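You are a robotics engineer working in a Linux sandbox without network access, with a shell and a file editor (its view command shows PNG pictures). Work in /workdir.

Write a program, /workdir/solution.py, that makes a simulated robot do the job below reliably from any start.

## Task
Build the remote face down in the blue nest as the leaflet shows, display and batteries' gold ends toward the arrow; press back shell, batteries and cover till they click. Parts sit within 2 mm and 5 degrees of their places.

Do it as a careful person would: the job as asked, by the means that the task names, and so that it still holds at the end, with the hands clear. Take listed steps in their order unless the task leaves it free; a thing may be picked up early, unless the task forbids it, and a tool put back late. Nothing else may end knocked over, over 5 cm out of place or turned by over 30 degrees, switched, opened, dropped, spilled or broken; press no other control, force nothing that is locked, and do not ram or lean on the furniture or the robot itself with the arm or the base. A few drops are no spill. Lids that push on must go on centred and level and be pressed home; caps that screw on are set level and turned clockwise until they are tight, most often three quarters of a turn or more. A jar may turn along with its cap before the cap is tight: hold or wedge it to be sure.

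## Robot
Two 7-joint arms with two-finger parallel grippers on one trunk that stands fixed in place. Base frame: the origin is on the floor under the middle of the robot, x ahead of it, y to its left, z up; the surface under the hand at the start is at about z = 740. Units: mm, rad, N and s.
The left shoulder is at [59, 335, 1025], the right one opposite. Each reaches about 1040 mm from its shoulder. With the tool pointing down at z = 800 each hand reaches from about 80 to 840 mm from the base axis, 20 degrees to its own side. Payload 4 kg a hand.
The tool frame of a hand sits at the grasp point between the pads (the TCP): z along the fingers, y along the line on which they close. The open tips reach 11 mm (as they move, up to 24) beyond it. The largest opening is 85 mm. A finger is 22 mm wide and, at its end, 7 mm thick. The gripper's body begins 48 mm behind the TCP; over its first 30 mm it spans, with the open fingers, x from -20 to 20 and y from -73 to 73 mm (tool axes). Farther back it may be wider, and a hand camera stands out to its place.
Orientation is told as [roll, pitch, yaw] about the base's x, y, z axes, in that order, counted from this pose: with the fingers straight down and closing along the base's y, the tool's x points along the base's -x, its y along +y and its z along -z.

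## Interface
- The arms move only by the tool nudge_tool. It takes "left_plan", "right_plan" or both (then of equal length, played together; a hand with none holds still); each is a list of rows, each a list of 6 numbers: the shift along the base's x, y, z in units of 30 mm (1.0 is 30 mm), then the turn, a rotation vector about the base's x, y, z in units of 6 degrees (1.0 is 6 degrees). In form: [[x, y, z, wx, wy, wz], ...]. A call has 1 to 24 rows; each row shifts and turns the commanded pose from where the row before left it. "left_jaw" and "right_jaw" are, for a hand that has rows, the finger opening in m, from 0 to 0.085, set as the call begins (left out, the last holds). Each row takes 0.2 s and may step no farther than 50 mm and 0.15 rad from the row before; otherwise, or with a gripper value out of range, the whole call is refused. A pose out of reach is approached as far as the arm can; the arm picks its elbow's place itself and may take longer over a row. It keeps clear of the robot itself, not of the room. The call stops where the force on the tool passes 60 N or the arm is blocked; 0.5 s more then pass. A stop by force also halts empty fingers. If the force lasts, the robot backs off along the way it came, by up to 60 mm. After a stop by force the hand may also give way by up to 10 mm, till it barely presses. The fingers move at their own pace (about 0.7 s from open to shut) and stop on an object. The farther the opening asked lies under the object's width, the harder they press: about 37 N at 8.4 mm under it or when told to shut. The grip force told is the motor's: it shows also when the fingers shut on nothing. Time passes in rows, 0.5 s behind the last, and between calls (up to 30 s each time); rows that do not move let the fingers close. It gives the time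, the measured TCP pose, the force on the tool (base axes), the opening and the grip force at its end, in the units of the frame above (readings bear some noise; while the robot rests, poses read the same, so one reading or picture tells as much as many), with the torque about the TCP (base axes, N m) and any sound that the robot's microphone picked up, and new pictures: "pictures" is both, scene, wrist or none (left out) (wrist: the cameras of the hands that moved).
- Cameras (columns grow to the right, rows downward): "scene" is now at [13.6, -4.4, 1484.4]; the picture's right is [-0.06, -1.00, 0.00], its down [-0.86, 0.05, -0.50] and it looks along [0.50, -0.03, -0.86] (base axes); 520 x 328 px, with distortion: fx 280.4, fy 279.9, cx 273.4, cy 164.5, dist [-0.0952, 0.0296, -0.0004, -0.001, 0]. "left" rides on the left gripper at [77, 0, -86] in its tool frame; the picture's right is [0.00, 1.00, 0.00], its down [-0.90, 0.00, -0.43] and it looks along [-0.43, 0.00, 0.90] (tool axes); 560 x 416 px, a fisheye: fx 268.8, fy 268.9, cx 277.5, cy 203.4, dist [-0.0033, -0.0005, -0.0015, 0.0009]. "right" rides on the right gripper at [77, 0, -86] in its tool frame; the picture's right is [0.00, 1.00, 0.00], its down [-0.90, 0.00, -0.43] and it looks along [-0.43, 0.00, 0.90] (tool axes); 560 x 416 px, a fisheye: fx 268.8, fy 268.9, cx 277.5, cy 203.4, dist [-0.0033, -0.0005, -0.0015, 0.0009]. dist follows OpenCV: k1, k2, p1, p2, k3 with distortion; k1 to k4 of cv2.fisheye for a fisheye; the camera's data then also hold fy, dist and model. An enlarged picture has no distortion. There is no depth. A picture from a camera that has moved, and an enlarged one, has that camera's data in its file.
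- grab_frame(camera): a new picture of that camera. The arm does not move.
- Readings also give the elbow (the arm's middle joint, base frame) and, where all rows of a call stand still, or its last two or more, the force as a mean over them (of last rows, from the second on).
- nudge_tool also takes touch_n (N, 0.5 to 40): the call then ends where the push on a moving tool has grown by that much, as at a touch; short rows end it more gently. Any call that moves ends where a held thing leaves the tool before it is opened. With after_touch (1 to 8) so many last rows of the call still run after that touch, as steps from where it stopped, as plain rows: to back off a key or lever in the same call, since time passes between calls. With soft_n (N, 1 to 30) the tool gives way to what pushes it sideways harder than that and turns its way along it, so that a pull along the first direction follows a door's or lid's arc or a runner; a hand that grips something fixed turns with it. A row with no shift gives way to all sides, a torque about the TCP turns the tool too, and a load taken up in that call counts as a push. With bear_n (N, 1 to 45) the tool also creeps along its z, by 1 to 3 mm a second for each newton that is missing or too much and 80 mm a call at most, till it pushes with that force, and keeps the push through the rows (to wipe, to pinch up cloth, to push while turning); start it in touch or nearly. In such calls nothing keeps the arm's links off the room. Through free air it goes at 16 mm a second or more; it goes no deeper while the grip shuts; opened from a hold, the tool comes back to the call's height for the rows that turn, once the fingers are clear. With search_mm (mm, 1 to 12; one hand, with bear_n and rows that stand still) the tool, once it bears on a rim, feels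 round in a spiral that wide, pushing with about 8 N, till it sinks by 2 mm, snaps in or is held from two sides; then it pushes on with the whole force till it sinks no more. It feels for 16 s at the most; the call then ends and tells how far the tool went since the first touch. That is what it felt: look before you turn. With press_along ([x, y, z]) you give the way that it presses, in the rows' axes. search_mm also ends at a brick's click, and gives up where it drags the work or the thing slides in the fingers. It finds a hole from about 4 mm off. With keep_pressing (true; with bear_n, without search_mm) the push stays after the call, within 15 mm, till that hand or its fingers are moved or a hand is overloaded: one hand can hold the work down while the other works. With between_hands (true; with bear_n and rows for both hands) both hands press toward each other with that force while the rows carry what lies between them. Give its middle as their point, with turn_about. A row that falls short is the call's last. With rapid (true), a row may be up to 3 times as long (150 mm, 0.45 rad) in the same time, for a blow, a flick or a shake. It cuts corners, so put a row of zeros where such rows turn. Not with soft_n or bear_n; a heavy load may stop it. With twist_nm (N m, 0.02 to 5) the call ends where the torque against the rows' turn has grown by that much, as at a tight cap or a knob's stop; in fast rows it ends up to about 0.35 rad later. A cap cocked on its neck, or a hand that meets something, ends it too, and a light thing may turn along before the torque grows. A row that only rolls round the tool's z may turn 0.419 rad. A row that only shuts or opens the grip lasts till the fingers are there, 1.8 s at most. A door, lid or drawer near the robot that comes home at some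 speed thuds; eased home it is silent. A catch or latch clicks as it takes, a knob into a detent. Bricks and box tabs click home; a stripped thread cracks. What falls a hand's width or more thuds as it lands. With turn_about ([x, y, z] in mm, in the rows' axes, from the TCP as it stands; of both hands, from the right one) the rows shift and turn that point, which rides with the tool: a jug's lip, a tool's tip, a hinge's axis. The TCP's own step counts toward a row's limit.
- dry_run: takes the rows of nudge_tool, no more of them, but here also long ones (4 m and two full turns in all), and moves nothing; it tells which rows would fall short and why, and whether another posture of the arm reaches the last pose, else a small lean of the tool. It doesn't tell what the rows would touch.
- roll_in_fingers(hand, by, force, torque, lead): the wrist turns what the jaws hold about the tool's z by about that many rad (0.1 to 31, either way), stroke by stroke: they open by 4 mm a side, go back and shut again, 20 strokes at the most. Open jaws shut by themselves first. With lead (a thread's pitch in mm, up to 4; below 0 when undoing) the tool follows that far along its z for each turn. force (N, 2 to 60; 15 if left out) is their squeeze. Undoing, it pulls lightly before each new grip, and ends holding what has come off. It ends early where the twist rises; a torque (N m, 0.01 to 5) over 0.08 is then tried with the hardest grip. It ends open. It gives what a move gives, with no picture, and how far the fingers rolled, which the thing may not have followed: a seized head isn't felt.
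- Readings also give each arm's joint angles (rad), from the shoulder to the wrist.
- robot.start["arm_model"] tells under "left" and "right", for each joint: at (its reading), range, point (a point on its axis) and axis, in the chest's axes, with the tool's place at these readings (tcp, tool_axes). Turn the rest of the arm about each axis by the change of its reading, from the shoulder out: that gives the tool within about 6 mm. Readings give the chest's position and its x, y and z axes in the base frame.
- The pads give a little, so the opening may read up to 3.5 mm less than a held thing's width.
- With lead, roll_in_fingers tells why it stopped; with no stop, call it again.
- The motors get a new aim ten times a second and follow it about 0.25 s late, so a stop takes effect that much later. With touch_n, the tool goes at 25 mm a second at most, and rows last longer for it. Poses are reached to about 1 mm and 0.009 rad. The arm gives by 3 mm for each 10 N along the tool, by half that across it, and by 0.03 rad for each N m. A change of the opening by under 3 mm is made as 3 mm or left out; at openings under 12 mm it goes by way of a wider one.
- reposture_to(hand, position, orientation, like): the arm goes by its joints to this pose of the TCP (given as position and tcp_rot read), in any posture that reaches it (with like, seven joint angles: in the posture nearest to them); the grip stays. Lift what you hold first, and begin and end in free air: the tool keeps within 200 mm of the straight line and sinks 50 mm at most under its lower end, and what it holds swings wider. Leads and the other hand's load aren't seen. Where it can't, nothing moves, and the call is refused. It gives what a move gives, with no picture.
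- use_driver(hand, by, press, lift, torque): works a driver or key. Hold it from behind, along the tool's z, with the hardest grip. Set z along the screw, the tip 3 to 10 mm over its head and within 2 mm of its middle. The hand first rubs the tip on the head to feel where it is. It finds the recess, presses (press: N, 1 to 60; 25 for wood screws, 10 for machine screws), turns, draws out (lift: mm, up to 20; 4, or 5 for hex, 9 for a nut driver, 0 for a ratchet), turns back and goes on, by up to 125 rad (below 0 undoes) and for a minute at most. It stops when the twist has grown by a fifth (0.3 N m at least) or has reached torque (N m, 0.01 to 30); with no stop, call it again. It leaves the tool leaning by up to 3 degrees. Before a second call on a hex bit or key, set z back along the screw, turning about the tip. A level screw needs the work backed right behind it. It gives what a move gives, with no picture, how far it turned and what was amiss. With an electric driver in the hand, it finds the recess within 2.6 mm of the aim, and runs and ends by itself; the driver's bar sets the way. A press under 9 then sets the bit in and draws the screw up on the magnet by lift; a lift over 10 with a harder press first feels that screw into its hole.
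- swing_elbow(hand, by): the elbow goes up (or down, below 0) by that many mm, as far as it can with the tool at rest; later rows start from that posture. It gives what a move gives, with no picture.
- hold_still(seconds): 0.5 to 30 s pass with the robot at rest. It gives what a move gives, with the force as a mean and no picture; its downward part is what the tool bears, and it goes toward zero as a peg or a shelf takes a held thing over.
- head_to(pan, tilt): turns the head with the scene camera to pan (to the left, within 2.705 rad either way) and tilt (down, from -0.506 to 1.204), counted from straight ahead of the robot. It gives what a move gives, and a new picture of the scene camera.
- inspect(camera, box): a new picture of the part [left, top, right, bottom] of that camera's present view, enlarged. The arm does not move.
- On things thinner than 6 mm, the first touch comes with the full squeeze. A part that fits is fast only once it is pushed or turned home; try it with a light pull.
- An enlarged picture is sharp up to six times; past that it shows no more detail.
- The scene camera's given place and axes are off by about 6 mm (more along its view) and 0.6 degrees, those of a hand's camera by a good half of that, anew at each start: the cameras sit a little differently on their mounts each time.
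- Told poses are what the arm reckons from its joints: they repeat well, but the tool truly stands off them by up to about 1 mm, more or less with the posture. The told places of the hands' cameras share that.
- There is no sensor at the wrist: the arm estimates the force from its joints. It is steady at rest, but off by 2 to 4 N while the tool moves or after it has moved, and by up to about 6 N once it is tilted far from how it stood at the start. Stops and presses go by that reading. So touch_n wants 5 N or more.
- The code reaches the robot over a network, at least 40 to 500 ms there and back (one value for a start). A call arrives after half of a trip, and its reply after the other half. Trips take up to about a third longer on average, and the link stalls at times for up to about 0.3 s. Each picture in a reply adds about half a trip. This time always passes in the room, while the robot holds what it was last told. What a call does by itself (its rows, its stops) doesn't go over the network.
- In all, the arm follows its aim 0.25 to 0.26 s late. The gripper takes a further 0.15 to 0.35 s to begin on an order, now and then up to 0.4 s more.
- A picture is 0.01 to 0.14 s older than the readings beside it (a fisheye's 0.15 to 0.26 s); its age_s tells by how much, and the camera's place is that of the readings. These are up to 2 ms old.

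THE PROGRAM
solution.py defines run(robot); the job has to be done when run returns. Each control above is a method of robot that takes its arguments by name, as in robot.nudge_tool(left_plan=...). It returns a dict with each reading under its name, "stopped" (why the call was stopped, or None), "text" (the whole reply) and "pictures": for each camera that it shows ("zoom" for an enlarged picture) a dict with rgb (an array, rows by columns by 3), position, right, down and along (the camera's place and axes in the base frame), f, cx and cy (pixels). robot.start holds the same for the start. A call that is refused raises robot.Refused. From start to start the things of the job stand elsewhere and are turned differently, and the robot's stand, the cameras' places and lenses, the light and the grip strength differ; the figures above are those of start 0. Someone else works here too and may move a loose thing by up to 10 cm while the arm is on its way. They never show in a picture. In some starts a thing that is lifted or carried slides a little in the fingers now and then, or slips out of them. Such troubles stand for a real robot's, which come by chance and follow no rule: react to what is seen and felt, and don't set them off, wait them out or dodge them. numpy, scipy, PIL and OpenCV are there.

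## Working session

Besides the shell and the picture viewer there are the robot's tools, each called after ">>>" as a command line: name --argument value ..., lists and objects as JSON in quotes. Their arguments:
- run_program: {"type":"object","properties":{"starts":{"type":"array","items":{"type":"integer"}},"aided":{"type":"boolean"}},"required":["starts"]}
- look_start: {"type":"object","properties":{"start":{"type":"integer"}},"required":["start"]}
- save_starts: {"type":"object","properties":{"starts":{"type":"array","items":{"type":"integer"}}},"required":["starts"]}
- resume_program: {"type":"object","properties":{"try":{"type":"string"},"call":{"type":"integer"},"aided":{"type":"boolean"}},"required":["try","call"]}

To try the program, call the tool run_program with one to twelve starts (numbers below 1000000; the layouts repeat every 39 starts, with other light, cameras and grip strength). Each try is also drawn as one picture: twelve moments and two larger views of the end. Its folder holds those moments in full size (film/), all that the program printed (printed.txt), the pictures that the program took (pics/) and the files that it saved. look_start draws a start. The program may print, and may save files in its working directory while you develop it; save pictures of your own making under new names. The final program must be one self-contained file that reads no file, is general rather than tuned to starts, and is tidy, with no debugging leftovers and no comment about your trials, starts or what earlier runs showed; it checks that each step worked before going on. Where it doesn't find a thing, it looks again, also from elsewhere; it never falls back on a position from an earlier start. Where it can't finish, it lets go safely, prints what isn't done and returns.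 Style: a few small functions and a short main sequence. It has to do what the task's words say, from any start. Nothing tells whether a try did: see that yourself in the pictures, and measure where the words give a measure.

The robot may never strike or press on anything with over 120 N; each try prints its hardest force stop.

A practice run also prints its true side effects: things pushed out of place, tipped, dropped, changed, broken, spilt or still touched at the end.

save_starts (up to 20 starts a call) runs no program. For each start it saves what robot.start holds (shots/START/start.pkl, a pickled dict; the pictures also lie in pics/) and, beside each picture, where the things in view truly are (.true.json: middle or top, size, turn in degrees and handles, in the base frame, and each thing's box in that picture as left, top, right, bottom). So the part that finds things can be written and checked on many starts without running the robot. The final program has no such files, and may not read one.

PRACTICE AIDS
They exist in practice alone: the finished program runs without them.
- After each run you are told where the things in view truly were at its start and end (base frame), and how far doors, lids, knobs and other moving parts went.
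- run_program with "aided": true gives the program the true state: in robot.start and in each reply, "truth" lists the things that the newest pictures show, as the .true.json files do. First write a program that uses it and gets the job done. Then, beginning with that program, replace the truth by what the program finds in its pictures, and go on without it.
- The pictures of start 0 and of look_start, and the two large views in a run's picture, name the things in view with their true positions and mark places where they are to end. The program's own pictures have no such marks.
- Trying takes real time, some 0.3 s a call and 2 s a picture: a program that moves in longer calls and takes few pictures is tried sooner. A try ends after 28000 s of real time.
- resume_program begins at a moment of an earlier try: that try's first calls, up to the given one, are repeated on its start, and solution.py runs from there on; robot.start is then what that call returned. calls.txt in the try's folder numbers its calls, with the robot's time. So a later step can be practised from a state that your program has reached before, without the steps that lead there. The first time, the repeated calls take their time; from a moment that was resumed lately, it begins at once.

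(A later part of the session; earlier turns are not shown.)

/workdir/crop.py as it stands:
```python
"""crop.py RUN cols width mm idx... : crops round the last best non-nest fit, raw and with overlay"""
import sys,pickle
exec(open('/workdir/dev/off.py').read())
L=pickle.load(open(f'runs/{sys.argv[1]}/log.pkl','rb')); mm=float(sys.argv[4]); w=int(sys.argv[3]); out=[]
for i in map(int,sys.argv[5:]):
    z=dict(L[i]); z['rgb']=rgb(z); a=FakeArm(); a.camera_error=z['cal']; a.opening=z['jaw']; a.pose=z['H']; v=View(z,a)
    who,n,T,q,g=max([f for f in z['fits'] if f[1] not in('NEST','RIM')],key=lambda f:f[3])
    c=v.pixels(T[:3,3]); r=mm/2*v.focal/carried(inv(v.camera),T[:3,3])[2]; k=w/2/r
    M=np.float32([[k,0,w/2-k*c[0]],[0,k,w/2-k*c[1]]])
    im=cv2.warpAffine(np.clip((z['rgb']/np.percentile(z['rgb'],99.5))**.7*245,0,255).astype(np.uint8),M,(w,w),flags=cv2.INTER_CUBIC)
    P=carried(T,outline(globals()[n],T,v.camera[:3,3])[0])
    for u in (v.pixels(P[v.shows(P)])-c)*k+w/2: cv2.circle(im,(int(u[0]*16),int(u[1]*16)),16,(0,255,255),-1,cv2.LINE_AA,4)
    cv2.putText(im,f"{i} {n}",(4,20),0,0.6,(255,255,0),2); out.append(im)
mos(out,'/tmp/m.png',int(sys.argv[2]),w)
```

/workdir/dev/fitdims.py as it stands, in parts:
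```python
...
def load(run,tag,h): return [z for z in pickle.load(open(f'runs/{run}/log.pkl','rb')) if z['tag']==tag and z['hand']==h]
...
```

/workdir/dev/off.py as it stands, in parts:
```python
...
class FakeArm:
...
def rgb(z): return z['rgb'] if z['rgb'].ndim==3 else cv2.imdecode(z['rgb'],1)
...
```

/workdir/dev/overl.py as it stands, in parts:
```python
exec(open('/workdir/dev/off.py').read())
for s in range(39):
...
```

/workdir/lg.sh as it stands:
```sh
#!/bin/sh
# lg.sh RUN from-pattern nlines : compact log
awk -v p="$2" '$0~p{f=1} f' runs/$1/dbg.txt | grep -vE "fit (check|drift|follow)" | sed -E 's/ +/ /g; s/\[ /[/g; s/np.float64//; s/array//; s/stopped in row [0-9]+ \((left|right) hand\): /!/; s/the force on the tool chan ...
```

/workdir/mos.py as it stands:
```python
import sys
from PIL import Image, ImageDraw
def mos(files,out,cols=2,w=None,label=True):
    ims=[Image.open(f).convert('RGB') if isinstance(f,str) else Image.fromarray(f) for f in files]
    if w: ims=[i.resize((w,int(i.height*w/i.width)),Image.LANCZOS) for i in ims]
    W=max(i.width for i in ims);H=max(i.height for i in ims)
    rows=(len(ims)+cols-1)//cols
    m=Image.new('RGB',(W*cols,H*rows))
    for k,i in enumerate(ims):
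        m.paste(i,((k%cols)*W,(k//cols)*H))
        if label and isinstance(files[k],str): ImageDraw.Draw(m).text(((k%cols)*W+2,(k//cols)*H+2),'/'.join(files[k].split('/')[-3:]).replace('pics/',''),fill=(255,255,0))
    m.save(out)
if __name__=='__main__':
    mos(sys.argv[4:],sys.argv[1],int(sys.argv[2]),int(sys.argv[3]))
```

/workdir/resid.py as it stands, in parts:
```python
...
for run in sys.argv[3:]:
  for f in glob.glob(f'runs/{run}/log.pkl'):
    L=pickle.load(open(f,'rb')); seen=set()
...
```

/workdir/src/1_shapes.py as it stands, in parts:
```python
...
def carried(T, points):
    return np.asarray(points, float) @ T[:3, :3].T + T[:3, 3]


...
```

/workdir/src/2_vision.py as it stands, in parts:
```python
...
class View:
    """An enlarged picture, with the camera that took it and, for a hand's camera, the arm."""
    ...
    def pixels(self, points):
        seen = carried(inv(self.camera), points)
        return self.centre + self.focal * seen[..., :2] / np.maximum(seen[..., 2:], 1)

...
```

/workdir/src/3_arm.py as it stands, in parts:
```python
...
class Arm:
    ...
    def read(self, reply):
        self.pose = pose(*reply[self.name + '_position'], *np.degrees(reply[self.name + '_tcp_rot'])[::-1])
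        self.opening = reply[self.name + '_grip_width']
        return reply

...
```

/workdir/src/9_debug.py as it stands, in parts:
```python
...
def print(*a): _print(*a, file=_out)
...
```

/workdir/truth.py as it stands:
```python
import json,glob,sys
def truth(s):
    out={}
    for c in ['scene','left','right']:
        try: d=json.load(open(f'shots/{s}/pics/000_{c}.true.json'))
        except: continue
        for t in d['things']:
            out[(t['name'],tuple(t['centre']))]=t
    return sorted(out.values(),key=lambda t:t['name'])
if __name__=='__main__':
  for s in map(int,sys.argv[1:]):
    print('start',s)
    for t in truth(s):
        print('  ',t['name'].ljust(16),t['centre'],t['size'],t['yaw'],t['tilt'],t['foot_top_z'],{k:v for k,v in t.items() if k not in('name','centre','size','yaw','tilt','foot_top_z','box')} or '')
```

```bash
cd /workdir && for s in 2 25 30; do echo == $s; ./lg.sh 034_start$s 'locate infrared' 200 160 | awk '/locate keypad/{k=1} k' | tail -n +1 | head -0; grep -n "locate infrared\|locate keypad" runs/034_start$s/dbg.txt | head; done; ./lg.sh 034_start2 'locate infrared' 70 160
```

```text
== 2
60:locate keypad 
77:locate keypad 
84:locate infrared window 
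101:locate infrared window 
134:locate infrared window 
172:locate infrared window 
192:locate infrared window 
218:locate infrared window 
242:locate infrared window 
268:locate infrared window 
== 25
78:locate keypad 
85:locate keypad 
108:locate keypad 
115:locate infrared window 
127:locate infrared window 
149:locate infrared window 
163:locate infrared window 
177:locate infrared window 
191:locate infrared window 
205:locate infrared window 
== 30
75:locate keypad 
92:locate keypad 
99:locate infrared window 
116:locate infrared window 
142:locate infrared window 
162:locate infrared window 
182:locate infrared window 
202:locate infrared window 
223:locate infrared window 
243:locate infrared window 
locate infrared window 
 => infrared window WINDOW [70.7 -264.4 -7.7 7.1 -0.1 1.2] 
pick infrared window ('right', ([1.4, 0. , 29.5, 180. , 12. , 0. ]), 18, (0.2))
 fit pick WINDOW [41] q1.00 [70.8 -264.4 -7.7 7.1 -0.1 1.2] d [0.2 -0. 0. -0. 0. -0. ]
 mv r t248 [72.2 -264.7 20.9 -173.1 12. -0.9] miss [-0.1 0.2 -0.2] F [0.3, -0.3, 0.8] w 24.5 0.1 
 mv r t250 [72.2 -264.6 21.2 -173.1 12. -0.9] miss F [0.3, -0.4, 0.7] w 18.0 17.0 
insert 
 fit measure_grip WINDOW [42] q0.89 [72.9 0.1 28.2 0.2 0.1 0.1] d [0.8 -0. -0. -0.1 0. -0. ]
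 fit measure_grip WINDOW [42] q0.91 [72.7 0.1 28.1 0.2 0.6 0.1] d [0.7 -0. -0.1 -0.1 0.6 -0. ]
 fit measure_grip WINDOW [43] q0.89 [72.4 -1. 12.5 -0.3 0. 0.1] d [-0.6 0. 0. -0.1 0. -0. ]
 fit measure_grip WINDOW [43] q0.94 [72.3 -1. 12.4 -0.4 0.7 0.1] d [-0.7 0. -0.1 -0.2 0.7 0. ]
 mv r t259 [74.3 0.2 31. -179.8 11.9 0.3] miss [0.6 0.5 3.1] F [-1.9, -0.3, 4.4] w 18.0 16.8 
 mv r t261 [74.2 0.3 31. -179.9 11.9 0.4] miss F [-1.7, 0.3, 0.1] w 23.1 0.1 
locate infrared window 
 => infrared window WINDOW [72.5 0.2 3.4 0.6 -0.3 -0.2] off [0. 0.3 1.4 0.4 -0.3 -0.2]
pick infrared window ('left', ([1.4, 0. , 29.5, 0. , -12. , 0. ]), 18, (0.5))
 fit pick WINDOW [46] q0.90 [72.1 0.2 3.4 0.6 -0.3 -0.2] d [-0.4 0. 0. 0. -0. -0. ]
 mv l t282 [73. 0.2 31.8 0.7 -12.3 -0.5] miss [-0.3 -0.1 -0.4] F [-1.8, -0.5, 0.9] w 24.5 0.1 
 mv l t284 [73.1 0.1 32.7 0.7 -12.4 -0.6] miss F [0.0, -0.2, 2.4] w 18.0 19.2 
insert 
 fit measure_grip WINDOW [47] q0.89 [71.3 -0.1 28. 0. -0. 0.2] d [-1. -0. -0.1 0. -0. 0. ]
 fit measure_grip WINDOW [47] q0.92 [71.5 -0.1 27.9 0. -0.5 0.2] d [-0.8 -0. -0.1 0. -0.5 0. ]
 fit measure_grip WINDOW [48] q0.91 [73.5 -0.2 12.7 -0. -0. 0.2] d [0.3 -0. 0. -0. -0. 0. ]
 fit measure_grip WINDOW [48] q0.94 [73.8 -0.2 12.6 -0. -0.6 0.2] d [0.6 -0. -0.1 -0. -0.6 -0. ]
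 mv l t292 [75.1 -0.7 35.3 0.1 -12.1 -0.4] miss [0.1 -0.5 7.2] F [-0.4, -0.6, 1.7] w 18.0 19.3 !touch
 mv l t304 [75.9 0.4 29.4 0.5 -12.1 -0.6] miss F [-1.0, 0.3, 0.7] w 18.0 19.6 !it sank and bears again, or is held from two sides; the commanded pose is now the
left_position: [700.6, 10.9, 781.4]
left_tcp_rot: [-0.011, -0.211, 0.012]
left_wrist_force: [-1.0, 0.3, 0.7]
left_mean force: [-0.82, 0.13, 7.62]
left_wrist_torque: [0.05, -0.09, -0.1]
left_grip_width: 18.0
left_finger_force: 19.6
left_joint angles: [0.393, 1.112, -0.288, 0.918, 0.431, 0
 mv l t305 [75.9 0.4 29.5 0.5 -12.2 -0.6] miss F [-1.0, 0.1, -0.2] w 23.1 0.1 
locate infrared window 
 => infrared window WINDOW [76.1 0.1 -1.3 -178.1 1.9 0.5] off [-3.4 -0.4 -3.3 1.8 1.9 0.5]
pick infrared window ('left', ([-1.5, 0. , 31.7, -0. , 12. , -0. ]), 18, (6.8))
 fit pick WINDOW [51] q0.99 [76.3 0. -1.3 -178.7 1.9 0.5] d [-0.3 0.1 0. -0.6 -0. 0. ]
 mv l t324 [76.6 0.5 29.4 -178.4 13.8 0.4] miss [-0.2 0.2 -0.4] F [-0.8, -1.6, 1.6] w 23.6 0.1 
 mv l t327 [76.8 0.3 30.1 -178.9 13.9 0.5] miss F [-0.6, -0.4, 1.2] w 18.0 17.8 
insert 
 fit measure_grip WINDOW [52] q0.43 [73.6 -0.4 28.1 -179.8 -0.1 0.1] d [-0.7 0. -0. -0.1 -0. 0. ]
 fit measure_grip WINDOW [52] q1.00 [77.2 -0.4 28.1 -179.7 -1. 0.1] d [-4.3 0. -0. -0. -1. -0. ]
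 fit measure_grip WINDOW [53] q0.91 [72.5 0. 13.1 179.8 0.2 0. ] d [0.2 -0. 0. -0.1 -0. 0. ]
 fit measure_grip WINDOW [53] q0.95 [72.3 0. 13.1 179.8 -0.7 0. ] d [0.4 -0. 0. -0.1 -1. -0. ]
 mv l t334 [69.1 -1.3 35.9 180. 13.1 0. ] miss [-0.3 -0.9 5.6] F [0.0, -0.4, 0.3] w 18.0 17.8 !touch
 mv l t352 [70.4 0.1 31.8 179.4 13.2 0.1] miss F [-4.4, -2.7, 8.7] w 18.0 17.6 time: 351.7
left_position: [695.1, 10.6, 783.8]
left_tcp_rot: [0.002, 0.23, 3.136]
left_wrist_force: [-4.4, -2.7, 8.7]
left_mean force: [-0.85, 0.33, 7.84]
left_wrist_torque: [0.07, -0.08, -0.06]
left_grip_width: 18.0
left_finger_force: 17.6
left_joint angles: [0.686, 1.087, 0.438, 0.988, -0.347, 0.
 mv l t354 [70.4 0.4 31.9 179.6 13.2 0. ] miss F [-1.8, -1.0, -0.8] w 23.1 0.1 
 mv l t355 [70.4 4.1 40.2 -179.5 12.7 0. ] miss [-0.1 3.9 -6.6] F [-1.6, -0.5, -1.3] w 23.1 0.0 
locate infrared window 
 => infrared window WINDOW [72.6 1.3 0.1 179.5 0.7 -0.7] off [-0.4 -0.8 -1.9 -0.8 0.7 -0.7]
pick infrared window ('left', ([-1.4, -0. , 30.3, 0. , 12. , 0. ]), 18, (1.3))
 fit pick WINDOW [56] q1.00 [71.4 0.7 0. 179.4 0.7 -0.7] d [1.2 0.6 0. -0.1 -0. -0. ]
 mv l t369 [72.6 0.6 30.3 179.3 12.8 -0.8] miss [0.2 0.2 0.6] F [-1.4, 0.3, 1.4] w 24.0 0.0 
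 mv l t371 [72.5 0.5 30.6 178.9 12.9 -0.6] miss F [-1.3, -1.2, 3.5] w 18.0 18.8 
insert 
 fit measure_grip WINDOW [57] q0.94 [71.9 0.4 27.6 -179.8 -0.2 0.3] d [-0.1 0. 0. -0. -0. 0. ]
 fit measure_grip WINDOW [57] q1.00 [71.7 0.4 27.5 -179.7 -1.4 0.3] d [0.1 0. -0. -0. -1.2 0. ]
 fit measure_grip WINDOW [58] q0.94 [73. 0.5 12.3 -179.7 -0.3 -0.2] d [0.2 -0. 0. -0.1 -0. 0. ]
 fit measure_grip WINDOW [58] q0.95 [72.9 0.5 12.3 -179.7 -0.8 -0.2] d [0.3 0. 0.1 -0. -0.5 0. ]
 mv l t379 [73.7 0.5 32.2 -179.4 12.4 0.3] miss [0.2 -0.2 2.8] F [-1.5, -0.9, 0.9] w 18.0 19.7 !touch
```

```bash
cd /workdir && python crop.py 034_start2 4 400 36 44 45 49 50 54 55 48 53 && ./lg.sh 034_start25 'locate infrared' 40 160; ./lg.sh 034_start30 'locate infrared' 45 160
```

```text
locate infrared window 
 => infrared window FALLEN_WINDOW [34.3 -281.7 -8.3 -3.4 4.2 -2. ] 
stand_up infrared window 
 set_aside infrared window 
 pick infrared window ('right', ([-5.7, -0.1, 27.3, -0. , -32. , 0. ]), 18, (78.6))
 fit pick FALLEN_WINDOW [47] q1.00 [35. -281.3 -8.4 -4.1 4.2 -2.1] d [0.7 0.4 0. -0.6 -0. 0. ]
 mv r t324 [31.5 -280.4 19.3 -3. -27.8 -2.2] miss [0.1 -0.3 0.7] F [0.6, 0.1, 3.8] w 23.9 0.2 
 mv r t326 [31. -280.3 19.6 -2.9 -27.9 -2.4] miss F [1.8, -1.9, 3.4] w 18.1 21.2 
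 mv r t331 [-226.3 -10.2 37. 0.4 -32. -0.4] miss [-0.2 -0.7 -0.6] F [1.3, 0.9, 1.8] w 12.5 0.2 !the held thing left the tool; the commanded pose is now th 
Trying again: the right arm did not get through: !the held thing left the tool; the commanded pose is now the measured one
locate infrared window 
 => infrared window FALLEN_WINDOW [-222.4 5.6 -12.6 77.5 -0.5 -0.7] 
stand_up infrared window 
 pick infrared window ('right', ([-11.9, -0. , 22.5, 180. , 55. , 0. ]), 18, (18.2))
 fit pick FALLEN_WINDOW [50] q0.85 [-222.5 4.8 -12.6 77.4 -0.5 -0.7] d [-0.8 -0.1 -0. -0.1 -0. 0. ]
 mv r t353 [-225.3 -7.4 10.8 -101.8 55.5 1.4] miss [0.2 -0.5 1.7] F [1.1, 0.7, 5.5] w 23.9 0.2 
 mv r t355 [-226.4 -6.9 10.8 -101.7 55.3 1.1] miss F [0.0, 0.0, 6.5] w 18.1 21.0 
 mv r t366 [-103.1 -274.9 76. 104.9 -27.5 -0.2] miss [-153. 38.6 36.4] F [1.4, 1.2, 0.4] w 18.1 20.9 !the arm was blocked (upper arm on something outside); the 
Trying again: the right arm did not get through: !the arm was blocked (upper arm on something outside); the commanded pose is now the measured one
set_aside infrared window 
 mv r t380 [-232.6 -9.5 11.4 179.9 54.9 -0.2] miss [-0.5 0.2 2.9] F [0.7, 0.5, 2.3] w 18.1 20.9 !touch
 mv r t382 [-232.5 -9.5 11.4 179.8 54.9 -0.2] miss F [1.0, 0.4, 1.6] w 23.2 0.0 
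locate infrared window 
 => infrared window FALLEN_WINDOW [-220.3 -10.4 -12.2 0.4 1.7 -0.5] 
stand_up infrared window 
 pick infrared window ('right', ([-13.9, -0. , 22.1, 180. , 55. , 0. ]), 18, (10.6))
 fit pick FALLEN_WINDOW [53] q0.85 [-220.1 -9.7 -12.2 0.3 1.7 -0.5] d [0.2 0.7 -0. -0.1 -0. -0. ]
 mv r t402 [-233.6 -9.8 11.5 -179.2 53.4 0.4] miss [-0.2 -0.2 1.9] F [0.5, -0.2, 6.6] w 23.7 0.0 
 mv r t404 [-233.5 -8.8 11.6 -179.4 53.5 0.6] miss F [0.8, 0.9, 6.8] w 18.1 21.6 
 mv r t413 [-104.9 -287.3 72. 98. -26.7 0.1] miss [-154.8 26.1 30.4] F [1.8, 0.2, -0.2] w 18.1 21.6 !the arm was blocked (upper arm on something outside); the c
Trying again: the right arm did not get through: !the arm was blocked (upper arm on something outside); the commanded pose is now the measured one
set_aside infrared window 
 mv r t427 [-233.9 -10.2 11.2 179.6 55.5 -0.3] miss [0.2 -0.5 2.8] F [0.3, 0.4, 6.5] w 18.1 21.7 
 mv r t429 [-233.9 -10.2 11.3 179.6 55.5 -0.3] miss F [1.7, 1.2, 0.7] w 23.2 0.1 
locate infrared window 
 => infrared window FALLEN_WINDOW [-219.8 -11. -12.1 -0.4 -1. -0.9] 
stand_up infrared window 
 pick infrared window ('right', ([-11.9, -0. , 22. , 180. , 55. , 0. ]), 18, (10.6))
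 fit pick FALLEN_WINDOW [56] q0.82 [-219.3 -10.6 -12.1 -0.6 -1. -0.9] d [0.5 0.5 -0. -0.2 0. -0. ]
 mv r t449 [-231.6 -9.4 11. -179.4 56.1 1.8] miss [0.1 0.7 1.9] F [0.0, -0.6, 6.4] w 23.7 0.1 
locate infrared window 
 => infrared window WINDOW [-1.3 -286. -10.6 -19.1 -0.4 -0.3] 
pick infrared window ('right', ([-1.4, -0. , 29.5, -0. , 12. , -0. ]), 18, (0.2))
 fit pick WINDOW [44] q0.67 [-1. -285.3 -10.6 -19.1 -0.4 -0.3] d [0.1 0.7 0. 0. -0. -0. ]
 mv r t279 [-2.7 -284.7 18.2 -19.2 11.6 -0.4] miss [-0.3 -0. -0. ] F [0.8, 1.1, 0.2] w 23.7 0.0 
 mv r t281 [-2.7 -284.7 18.5 -19.2 11.6 -0.4] miss F [0.8, 1.1, 0.3] w 17.9 17.4 
insert 
 fit measure_grip WINDOW [45] q0.46 [75.7 0.2 28. -179.9 0.1 0.2] d [-2.4 0. -0. -0.1 -0. 0. ]
 fit measure_grip WINDOW [45] q0.35 [73.5 0.2 28. 157.6 0.2 0.2] d [-0.2 0. 0. -22.6 -0. 0. ]
 fit measure_grip WINDOW [46] q0.40 [73.3 0.1 12.8 179.4 0.1 0.2] d [-0.6 0. 0. -0.2 -0. 0. ]
 fit measure_grip WINDOW [46] q0.43 [73.3 0.1 12.9 178.3 -0.3 0.2] d [-0.6 0. 0.1 -1.4 -0.4 0. ]
 mv r t295 [71.4 0.5 30.6 -179.8 12.2 0.1] miss [-0. 0.4 2.6] F [-0.6, 2.3, 0.4] w 17.9 17.5 
 mv r t298 [71.6 0.8 29.8 -179.8 12.2 0. ] miss F [0.2, 2.0, 1.0] w 21.3 0.2 
locate infrared window 
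 => infrared window WINDOW [69. 0. 3.9 -0.4 0.5 -0.7] off [-2.8 0.4 1.9 -0.4 0.5 -0.7]
pick infrared window ('left', ([0. , 0. , 28.4, -0. , 0. , -0. ]), 18, (0.0))
 fit pick WINDOW [49] q1.00 [69.5 0.5 3.9 -0.1 0.5 -0.7] d [0.5 0.5 0. 0.2 -0. -0. ]
 mv l t321 [70. 0.7 31.1 -0.4 0.5 -0.5] miss [0.2 -0.2 -0.5] F [0.3, 1.7, 0.7] w 24.4 0.0 
 mv l t324 [70.1 0.7 31.4 -0.4 0.5 -0.5] miss F [0.3, 1.7, 0.7] w 17.9 17.8 
insert 
 fit measure_grip WINDOW [50] q0.95 [72.3 -0.5 28. 0.2 -0. -0.2] d [-0.1 0. -0. -0.1 -0. 0. ]
 fit measure_grip WINDOW [50] q0.98 [72.6 -0.5 28. 0.3 -1. -0.2] d [0.1 0. -0.1 -0.1 -1.1 0. ]
 fit measure_grip WINDOW [51] q0.80 [73.2 0.5 12.6 0.2 -0. -0.2] d [1.1 -0. 0.1 -0. 0. 0. ]
 fit measure_grip WINDOW [51] q0.83 [73.1 0.5 12.8 0.1 -0.1 -0.2] d [0.9 -0. 0.3 -0.1 -0.1 0. ]
 mv l t333 [72.4 -0.4 28.7 0.1 0. 0.2] miss [0.6 -0.2 2.4] F [0.7, 0.9, 2.3] w 17.9 18.1 !touch
 mv l t334 [71.5 -0.6 28.8 0.1 0. 0.2] miss F [0.4, 0.9, 1.9] w 23.1 0.1 
locate infrared window 
 => infrared window WINDOW [72.2 -0.4 0.7 0.2 -0.3 -0.1] off [0.2 -0.1 -1.3 0.1 -0.3 -0.1]
pick infrared window ('left', ([0. , -0. , 28.9, 0. , 0. , 0. ]), 18, (0.4))
 fit pick WINDOW [54] q0.92 [72.6 -0.1 0.7 0.4 -0.3 -0.1] d [0.4 0.3 0. 0.2 -0. -0. ]
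 mv l t347 [72.4 0. 28.7 0.7 -0.6 0. ] miss [-0.1 0. -0.2] F [-1.1, 2.2, 0.4] w 23.9 0.1 
 mv l t349 [72.5 0.2 28.9 0.7 -0.6 0. ] miss F [-1.1, 2.1, 0.3] w 17.9 17.4 
insert 
 fit measure_grip WINDOW [55] q1.00 [72.4 -0.5 27.3 -0.1 0. -0.2] d [0.1 0. -0. 0.2 -0. -0. ]
 fit measure_grip WINDOW [55] q1.00 [72.6 -0.5 27.2 0.1 -1. -0.2] d [0.4 0. -0. 0.3 -1. 0. ]
 fit measure_grip WINDOW [56] q0.98 [72.9 -0.3 13.1 0. 0. -0.2] d [0.6 0. 0.1 0. -0. -0. ]
 fit measure_grip WINDOW [56] q0.99 [72.7 -0.3 13.4 0.1 -0.2 -0.2] d [0.4 0. 0.3 0.1 -0.2 -0. ]
 mv l t358 [72.3 -0.4 28.6 0.2 -0.4 0.4] miss [0.3 -0.3 1.6] F [1.2, 2.2, 2.9] w 17.9 18.1 
 mv l t360 [72. 0.3 28.5 0.2 -0.4 0.3] miss F [0.3, 2.2, 2.9] w 23.1 0.1 
locate infrared window 
 => infrared window WINDOW [72.6 -0.5 0.6 -0.4 -1.1 0.1] off [0.5 -0.2 -1.4 -0.3 -1.1 0.1]
pick infrared window ('left', ([1.4, 0. , 29.5, -0. , -12. , 0. ]), 18, (0.5))
 fit pick WINDOW [59] q0.93 [72.8 -0.1 0.6 -0.1 -1.1 0.1] d [0.2 0.4 0. 0.3 -0. -0. ]
 mv l t373 [73.7 -0.1 28.8 -0.3 -13. 0.1] miss [0. 0.1 -0.7] F [-0.8, 1.9, -0.1] w 23.9 0.1 
 mv l t375 [73.7 -0.4 29.3 -0.3 -13.1 0.1] miss F [-1.1, 1.9, -0.6] w 17.9 17.0 
```

View /tmp/m.png

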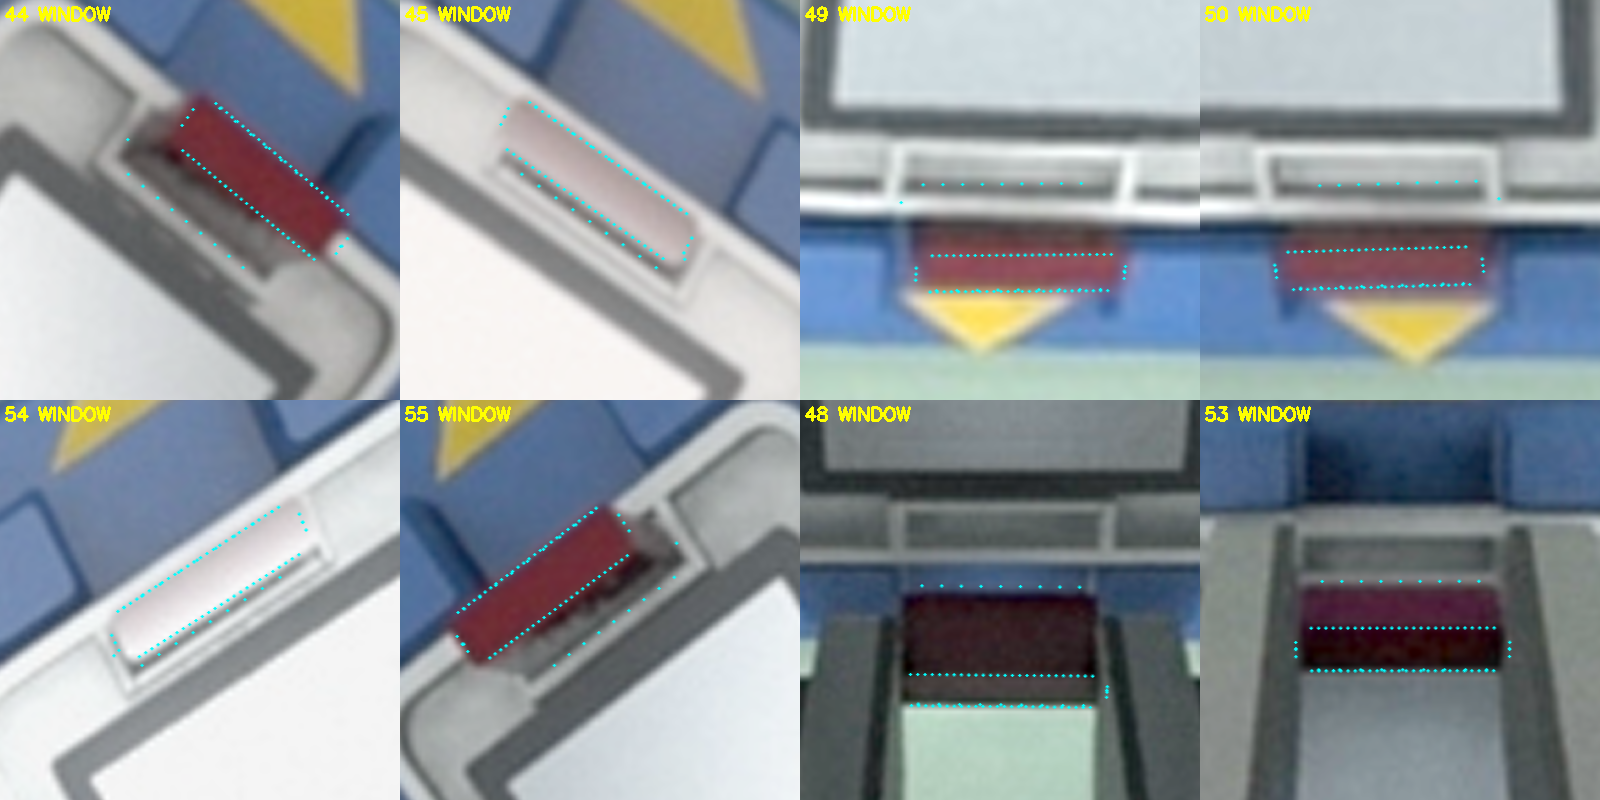

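```bash
cd /workdir && python - <<'E'
import pickle,sys
exec(open('/workdir/dev/off.py').read())
out=[]
w=400
for run,idx in (('034_start2',[39,40,41,42]),('034_start25',[45,46,47,50]),('034_start30',[42,43,44,45])):
    L=pickle.load(open(f'runs/{run}/log.pkl','rb'))
    for i in idx:
        z=dict(L[i]); z['rgb']=rgb(z); a=FakeArm(); a.camera_error=z['cal']; a.opening=z['jaw']; a.pose=z['H']; v=View(z,a)
        who,n,T,q,g=max([f for f in z['fits'] if f[1] not in('NEST','RIM')],key=lambda f:f[3])
        c=v.pixels(T[:3,3]); r=36/2*v.focal/carried(inv(v.camera),T[:3,3])[2]; k=w/2/r
        M=np.float32([[k,0,w/2-k*c[0]],[0,k,w/2-k*c[1]]])
        im=cv2.warpAffine(np.clip((z['rgb']/np.percentile(z['rgb'],99.5))**.6*245,0,255).astype(np.uint8),M,(w,w),flags=cv2.INTER_CUBIC)
        S=globals()[n]
        from itertools import product
        P=carried(T,list(product((-S.size[0],S.size[0]),(-9,9),(0,S.size[2]))))
        for u in (v.pixels(P)-c)*k+w/2: cv2.circle(im,(int(u[0]*16),int(u[1]*16)),32,(0,255,255),-1,cv2.LINE_AA,4)
        cv2.putText(im,f"{run[-2:]} {i} {n}",(4,20),0,0.6,(255,255,0),2); out.append(im)
mos(out,'/tmp/m.png',4,w)
E
python - <<'E'
import json,glob
for s in (0,25):
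    f=sorted(glob.glob(f'/workdir/shots/{s}/pics/*scene.true.json'))[0]
    t=json.load(open(f))
    t=t if isinstance(t,list) else t.get('things',t)
    for o in t:
        if 'wind' in str(o.get('name','')) or 'infra' in str(o.get('name','')): print(s,o)
E
```

```text
0 {'name': 'infrared window', 'centre': [676.0, -205.0, 749.0], 'size': [18.0, 4.0, 11.0], 'yaw': -86.0, 'tilt': 0, 'foot_top_z': [744.0, 755.0]}
25 {'name': 'infrared window', 'centre': [710.0, -272.0, 746.0], 'size': [18.0, 4.0, 11.0], 'yaw': -94.0, 'tilt': 90, 'foot_top_z': [744.0, 748.0]}
```

View /tmp/m.png

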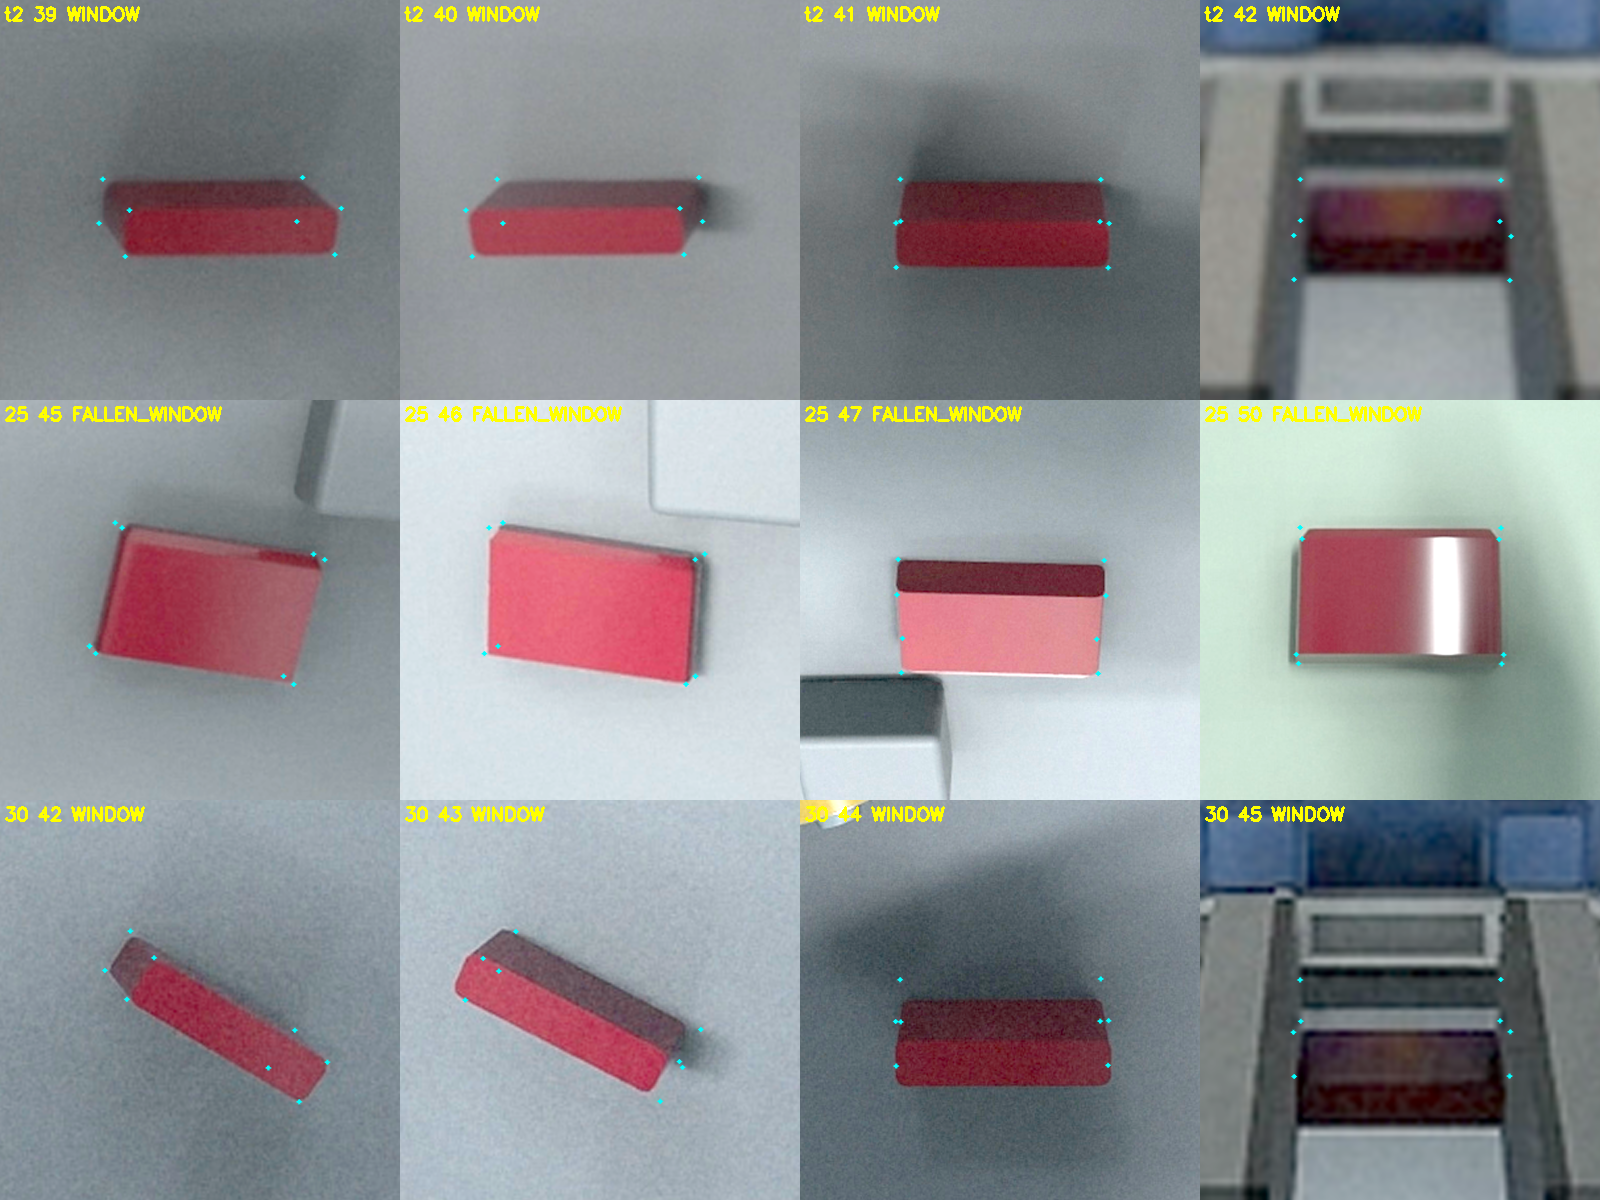

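```bash
cd /workdir && ls runs/034_start25 runs/034_start25/film; grep -n "passed\|60 N\|blocked" runs/034_start30/dbg.txt | cut -c1-220 | head; head -c 600 runs/034_start25/calls.txt; python - <<'E'
import json,glob,pickle
for s in range(39):
    f=sorted(glob.glob(f'/workdir/shots/{s}/pics/*.true.json'))
    d={}
    for g in f:
        t=json.load(open(g)); t=t if isinstance(t,list) else t.get('things',t)
        for o in t: d[o['name']]=o
    o=d.get('infrared window'); n=[v for k,v in d.items() if 'nest' in k]
    print(s,o and (o['foot_top_z'][0],o['tilt']),n[0]['centre'][:2] if n else None,end=' | ')
E
```

```text
runs/034_start25:
calls.txt
dbg.txt
film
film.png
log.pkl
pics
printed.txt
solution.py

runs/034_start25/film:
00_0s.png
01_25s.png
02_62s.png
03_91s.png
04_147s.png
05_190s.png
06_268s.png
07_332s.png
08_461s.png
09_570s.png
10_752s.png
11_817s.png
276:      mv l t593 [275.4 100.5  91.1 166.5  39.5  -1.6] miss [-27.8   7.9  46.2] F [-5.1, -1.2, 0.8] w 84.5 0.1 stopped in row 14 (left hand): the force on the tool passed its limit at 60 N (the reading  
277:Trying again: the left arm did not get through: stopped in row 14 (left hand): the force on the tool passed its limit at 60 N (the readings are from after the stop); the commanded pose is now the measured one
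1 1.8 s reposture_to
2 3.9 s reposture_to
3 5.3 s head_to
4 5.9 s inspect
5 8.5 s nudge_tool
6 11.1 s nudge_tool
7 11.5 s inspect
8 14.3 s nudge_tool
9 14.6 s inspect
10 17.6 s nudge_tool
11 18.0 s inspect
12 20.7 s nudge_tool
13 21.0 s inspect
14 24.7 s nudge_tool
15 27.5 s nudge_tool
16 27.9 s inspect
17 30.7 s nudge_tool
18 31.0 s inspect
19 34.0 s nudge_tool
20 34.4 s inspect
21 36.9 s nudge_tool
22 37.3 s inspect
23 44.5 s nudge_tool
24 48.4 s nudge_tool
25 48.7 s inspect
26 51.2 s nudge_tool
27 51.5 s inspect
28 57.2 s nudge_tool
29 57.5 s inspect
30 62.2 s nudge_tool
31 62.6 s inspect
30 (744.0, 0) None | 1 (744.0, 0) None | 2 (744.0, 0) None | 3 (744.0, 0) None | 4 (744.0, 0) None | 5 (744.0, 0) None | 6 (744.0, 0) None | 7 (744.0, 0) None | 8 (744.0, 0) None | 9 (744.0, 0) None | 10 (744.0, 0) None | 11 (744.0, 0) None | 12 (744.0, 0) None | 13 (744.0, 0) None | 14 (744.0, 0) None | 15 (744.0, 0) None | 16 (744.0, 0) None | 17 (744.0, 0) None | 18 (744.0, 0) None | 19 (744.0, 0) None | 20 (744.0, 0) None | 21 (744.0, 0) None | 22 None None | 23 (744.0, 0) None | 24 (744.0, 0) None | 25 (744.0, 90) None | 26 (744.0, 0) None | 27 (744.0, 0) None | 28 (744.0, 0) None | 29 (744.0, 0) None | 30 (744.0, 0) None | 31 (744.0, 0) None | 32 (744.0, 0) None | 33 (744.0, 0) None | 34 (744.0, 0) None | 35 (744.0, 0) None | 36 (744.0, 0) None | 37 (744.0, 0) None | 38 (744.0, 0) None | 
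```

```bash
cd /workdir && sed -n 262,277p runs/034_start30/dbg.txt | grep -v "fit drift" | cut -c1-170; python - <<'E'
from mos import mos
import cv2
ims=[cv2.imread(f'/workdir/runs/034_start25/film/{n}')[:,:,::-1] for n in ('07_332s.png','08_461s.png','09_570s.png','10_752s.png')]
mos(ims,'/tmp/m.png',2,760)
E
```

```text
      mv l t484 [ 88.6   0.5  27.2  -2.3 -23.5   0.7] miss [ 0.6  0.3 -0.4] F [0.8, 0.7, 1.6] w 24.4 0.1   
      mv l t487 [ 88.6   0.1  27.   -2.3 -23.5   0.7] miss  F [0.0, 1.8, 0.8] w 14.3 0.0  ['heard: thud'] 
      mv l t488 [ 88.7   0.1  27.2  -2.3 -23.5   0.7] miss  F [0.1, 1.8, 0.8] w 24.4 0.0   
Trying again: the grip on the infrared window missed
locate infrared window 
      fit check FALLEN_WINDOW [78, 79] q0.46 [  88.    -0.4   -3.3 -179.8    1.7   -0.5] d [-0.5  0.2  0.2  2.2 -0.2  0.1]
      fit check FALLEN_WINDOW [78, 79] q0.48 [  89.5   -0.2   -6.9 -179.6    2.2   -0.4] d [-1.7  0.  -3.4  2.4  0.3  0.2]
      fit check WINDOW [82, 83] q0.12 [253.3 -61.9  -9.3  65.9  -1.1  -0.4] d [ -0.4  -0.4   0.2 -11.    0.1  -0.1]
      fit check WINDOW [82, 83] q0.13 [252.  -61.4  -9.7  65.8  -1.1  -0.4] d [ -0.2   1.   -0.2 -11.2   0.   -0.1]
      fit check WINDOW [84, 85] q0.21 [268.2  54.9  15.5  94.8   0.   -0. ] d [ 0.2  0.2  2.4  8.4 -0.  -0.1]
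      fit check WINDOW [84, 85] q0.17 [269.3  54.6  14.4  89.4   0.1   0.4] d [-0.  -0.9  1.2  2.9  0.   0.3]
      fit check WINDOW [86, 87] q0.00 [224.9 -81.4  12.2  59.    0.5   0. ] d [ 1.   0.   0.5 -0.1  0.   0. ]
      fit check WINDOW [86, 87] q0.03 [221.  -85.    9.8  57.4   0.4  -0. ] d [-4.   1.5 -2.  -1.8 -0.1 -0. ]
  survey  
      mv l t593 [275.4 100.5  91.1 166.5  39.5  -1.6] miss [-27.8   7.9  46.2] F [-5.1, -1.2, 0.8] w 84.5 0.1 stopped in row 14 (left hand): the force on the tool passed 
Trying again: the left arm did not get through: stopped in row 14 (left hand): the force on the tool passed its limit at 60 N (the readings are from after the stop); the 
```

View /tmp/m.png

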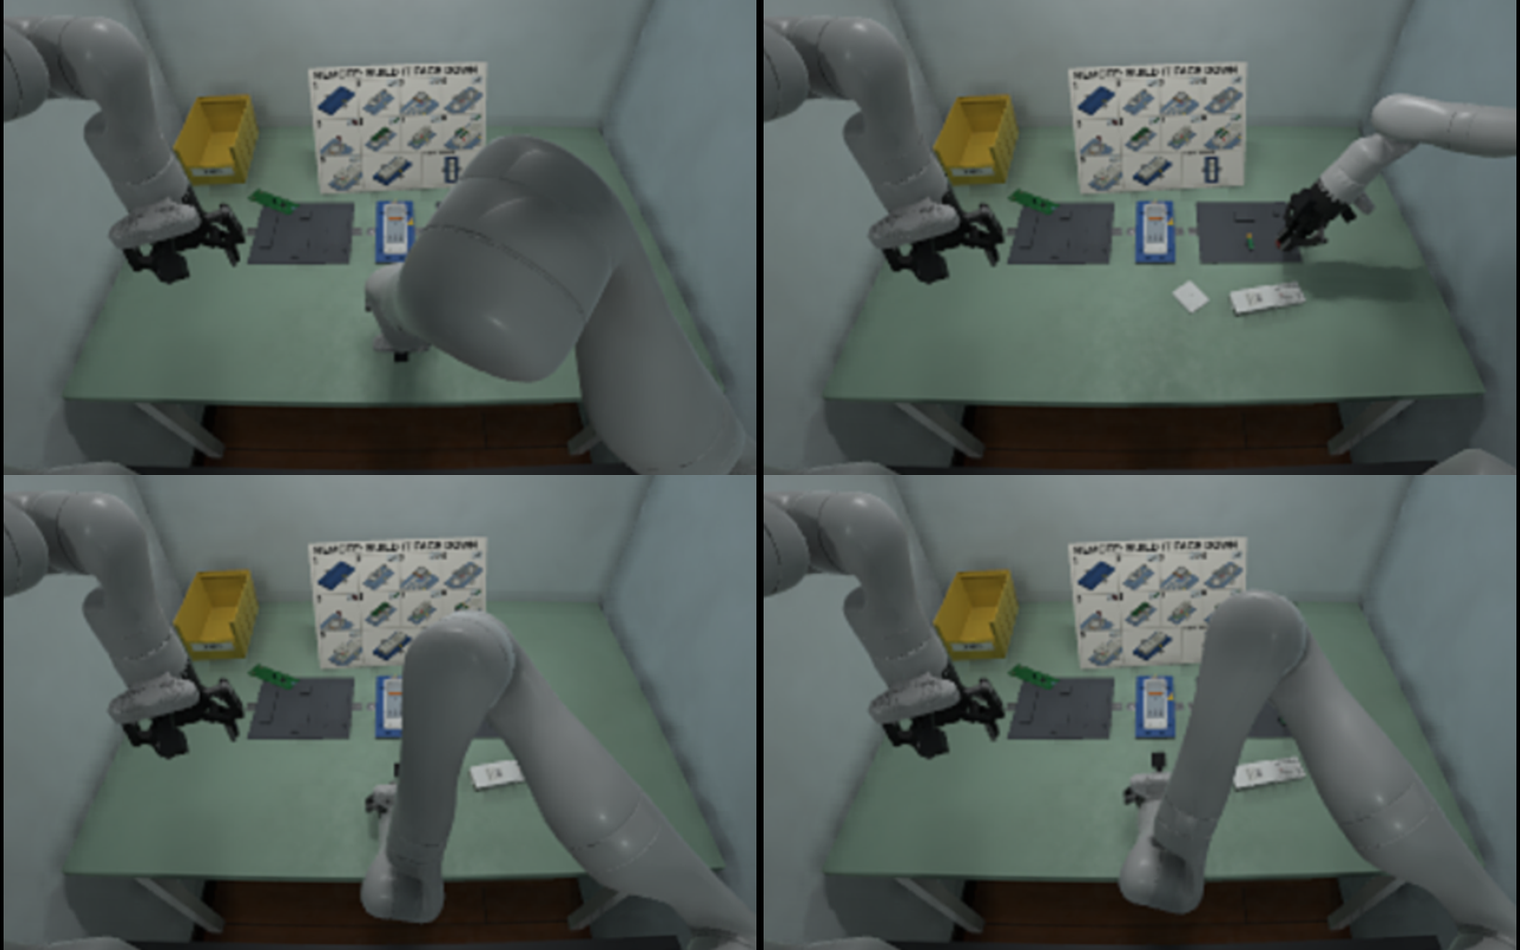

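```bash
cd /workdir
cat dev/overl.py | head -20; python - <<'E'
import json,glob,pickle,numpy as np
for s in range(39):
    f=sorted(glob.glob(f'/workdir/shots/{s}/pics/*.true.json'))
    d={}
    for g in f:
        t=json.load(open(g)); t=t if isinstance(t,list) else t.get('things',t)
        for o in t: d[o['name']]=o
    if s==0: print(list(d)); print([v for k,v in d.items() if 'leaf' in k])
    b=[v for k,v in d.items() if 'batter' in k and 'cover' not in k]
    n=np.array([max(v['centre'][0] for v in b)+48, max(v['centre'][1] for v in b)+215.7]) if b else None
    l=[v for k,v in d.items() if 'leaf' in k]
    far=[(k[:7],(np.array(v['centre'][:2])-n).round().tolist()) for k,v in d.items() if 'centre' in v and 'leaf' not in k and 'bin' not in k and v['centre'][0]-n[0]>75]
    print(s,n.round(), l and ((np.array(l[0]['centre'][:2])-n).round(),l[0]['yaw']),far)
E
```

```text
exec(open('/workdir/dev/off.py').read())
for s in range(39):
    P=[(t,SH[t['name']]) for t in truth(s) if t['name'] in SH]
    n=true_nest(s); out=[]
    for i,(a,A) in enumerate(P):
        for b,Bs in P[i+1:]:
            Ta=pose(*a['centre'],a['yaw']+90); Tb=pose(*b['centre'],b['yaw']+90)
            if A.size[0]>Bs.size[0]: (a_,A_,Ta),(b_,B_,Tb)=(b,Bs,Tb),(a,A,Ta)
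            else: a_,A_,b_,B_=a,A,b,Bs
            p=carried(inv(Tb)@Ta,A_.underside); w=(abs(p[:,:2])<np.array(B_.size[:2])).all(1)
            if w.any():
                r=six(inv(Tb)@Ta)
                out.append(f"{a_['name'].split()[-1] if 'shell' not in a_['name'] else a_['name'][:4]}{a_['foot_top_z']}t{a_['tilt']}/{b_['name'][:5]}{b_['foot_top_z']}t{b_['tilt']} {w.mean():.2f} ({r[0]:.0f},{r[1]:.0f},{r[3]:.0f})".replace(', ',','))
    if out: print(s,' | '.join(out))
['front shell', 'rubber keypad', 'display', 'circuit board', 'infrared window', 'back shell', 'small battery', 'battery cover']
[]
0 [675. -15.] [] []
1 [625. -15.] [] [('battery', [118.0, -213.0])]
2 [625. -65.] (array([240., 120.]), -88.0) []
3 [625.  35.] [] []
4 [625. -15.] [] []
5 [ 675. -165.] [] []
6 [675. -65.] [] [('rubber ', [95.0, 485.0])]
7 [625. -15.] (array([259., -53.]), -103.0) []
8 [625. -15.] (array([254., 205.]), -100.0) [('battery', [162.0, -250.0])]
9 [625. -65.] [] [('circuit', [105.0, 337.0]), ('battery', [92.0, -38.0])]
10 [675. -15.] [] []
11 [625. -15.] [] []
12 [625. -15.] [] []
13 [675. -15.] [] []
14 [725.  35.] [] []
15 [675. -65.] [] []
16 [625.  35.] (array([249., 118.]), -84.0) []
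17 [ 625. -115.] [] [('front s', [97.0, 206.0]), ('battery', [110.0, -242.0])]
18 [675.  35.] [] [('rubber ', [76.0, 254.0])]
19 [675. -65.] [] []
20 [725. -15.] [] []
21 [625. -15.] (array([234.,  32.]), -83.0) [('rubber ', [104.0, 364.0])]
22 [675.  35.] [] [('battery', [219.0, -179.0])]
23 [ 625. -115.] (array([221., 137.]), -90.0) [('rubber ', [99.0, 473.0])]
24 [675.  35.] [] []
25 [675. -65.] [] [('circuit', [97.0, 379.0])]
26 [625.  85.] [] [('battery', [105.0, -342.0])]
27 [625.  85.] [] [('circuit', [108.0, 339.0])]
28 [625. -65.] [] []
29 [675.  35.] [] [('battery', [111.0, -236.0])]
30 [625. -15.] [] []
31 [625. -65.] (array([264., 126.]), -90.0) [('circuit', [117.0, 403.0]), ('battery', [112.0, 32.0])]
32 [675.  35.] [] []
33 [725.  35.] [] []
34 [675.  85.] [] [('circuit', [80.0, 390.0])]
35 [625.  85.] (array([244.,   3.]), -84.0) [('battery', [83.0, -343.0])]
36 [625. -15.] [] []
37 [675.  85.] [] []
38 [625. -15.] (array([222., -24.]), -91.0) [('circuit', [87.0, 412.0])]
```

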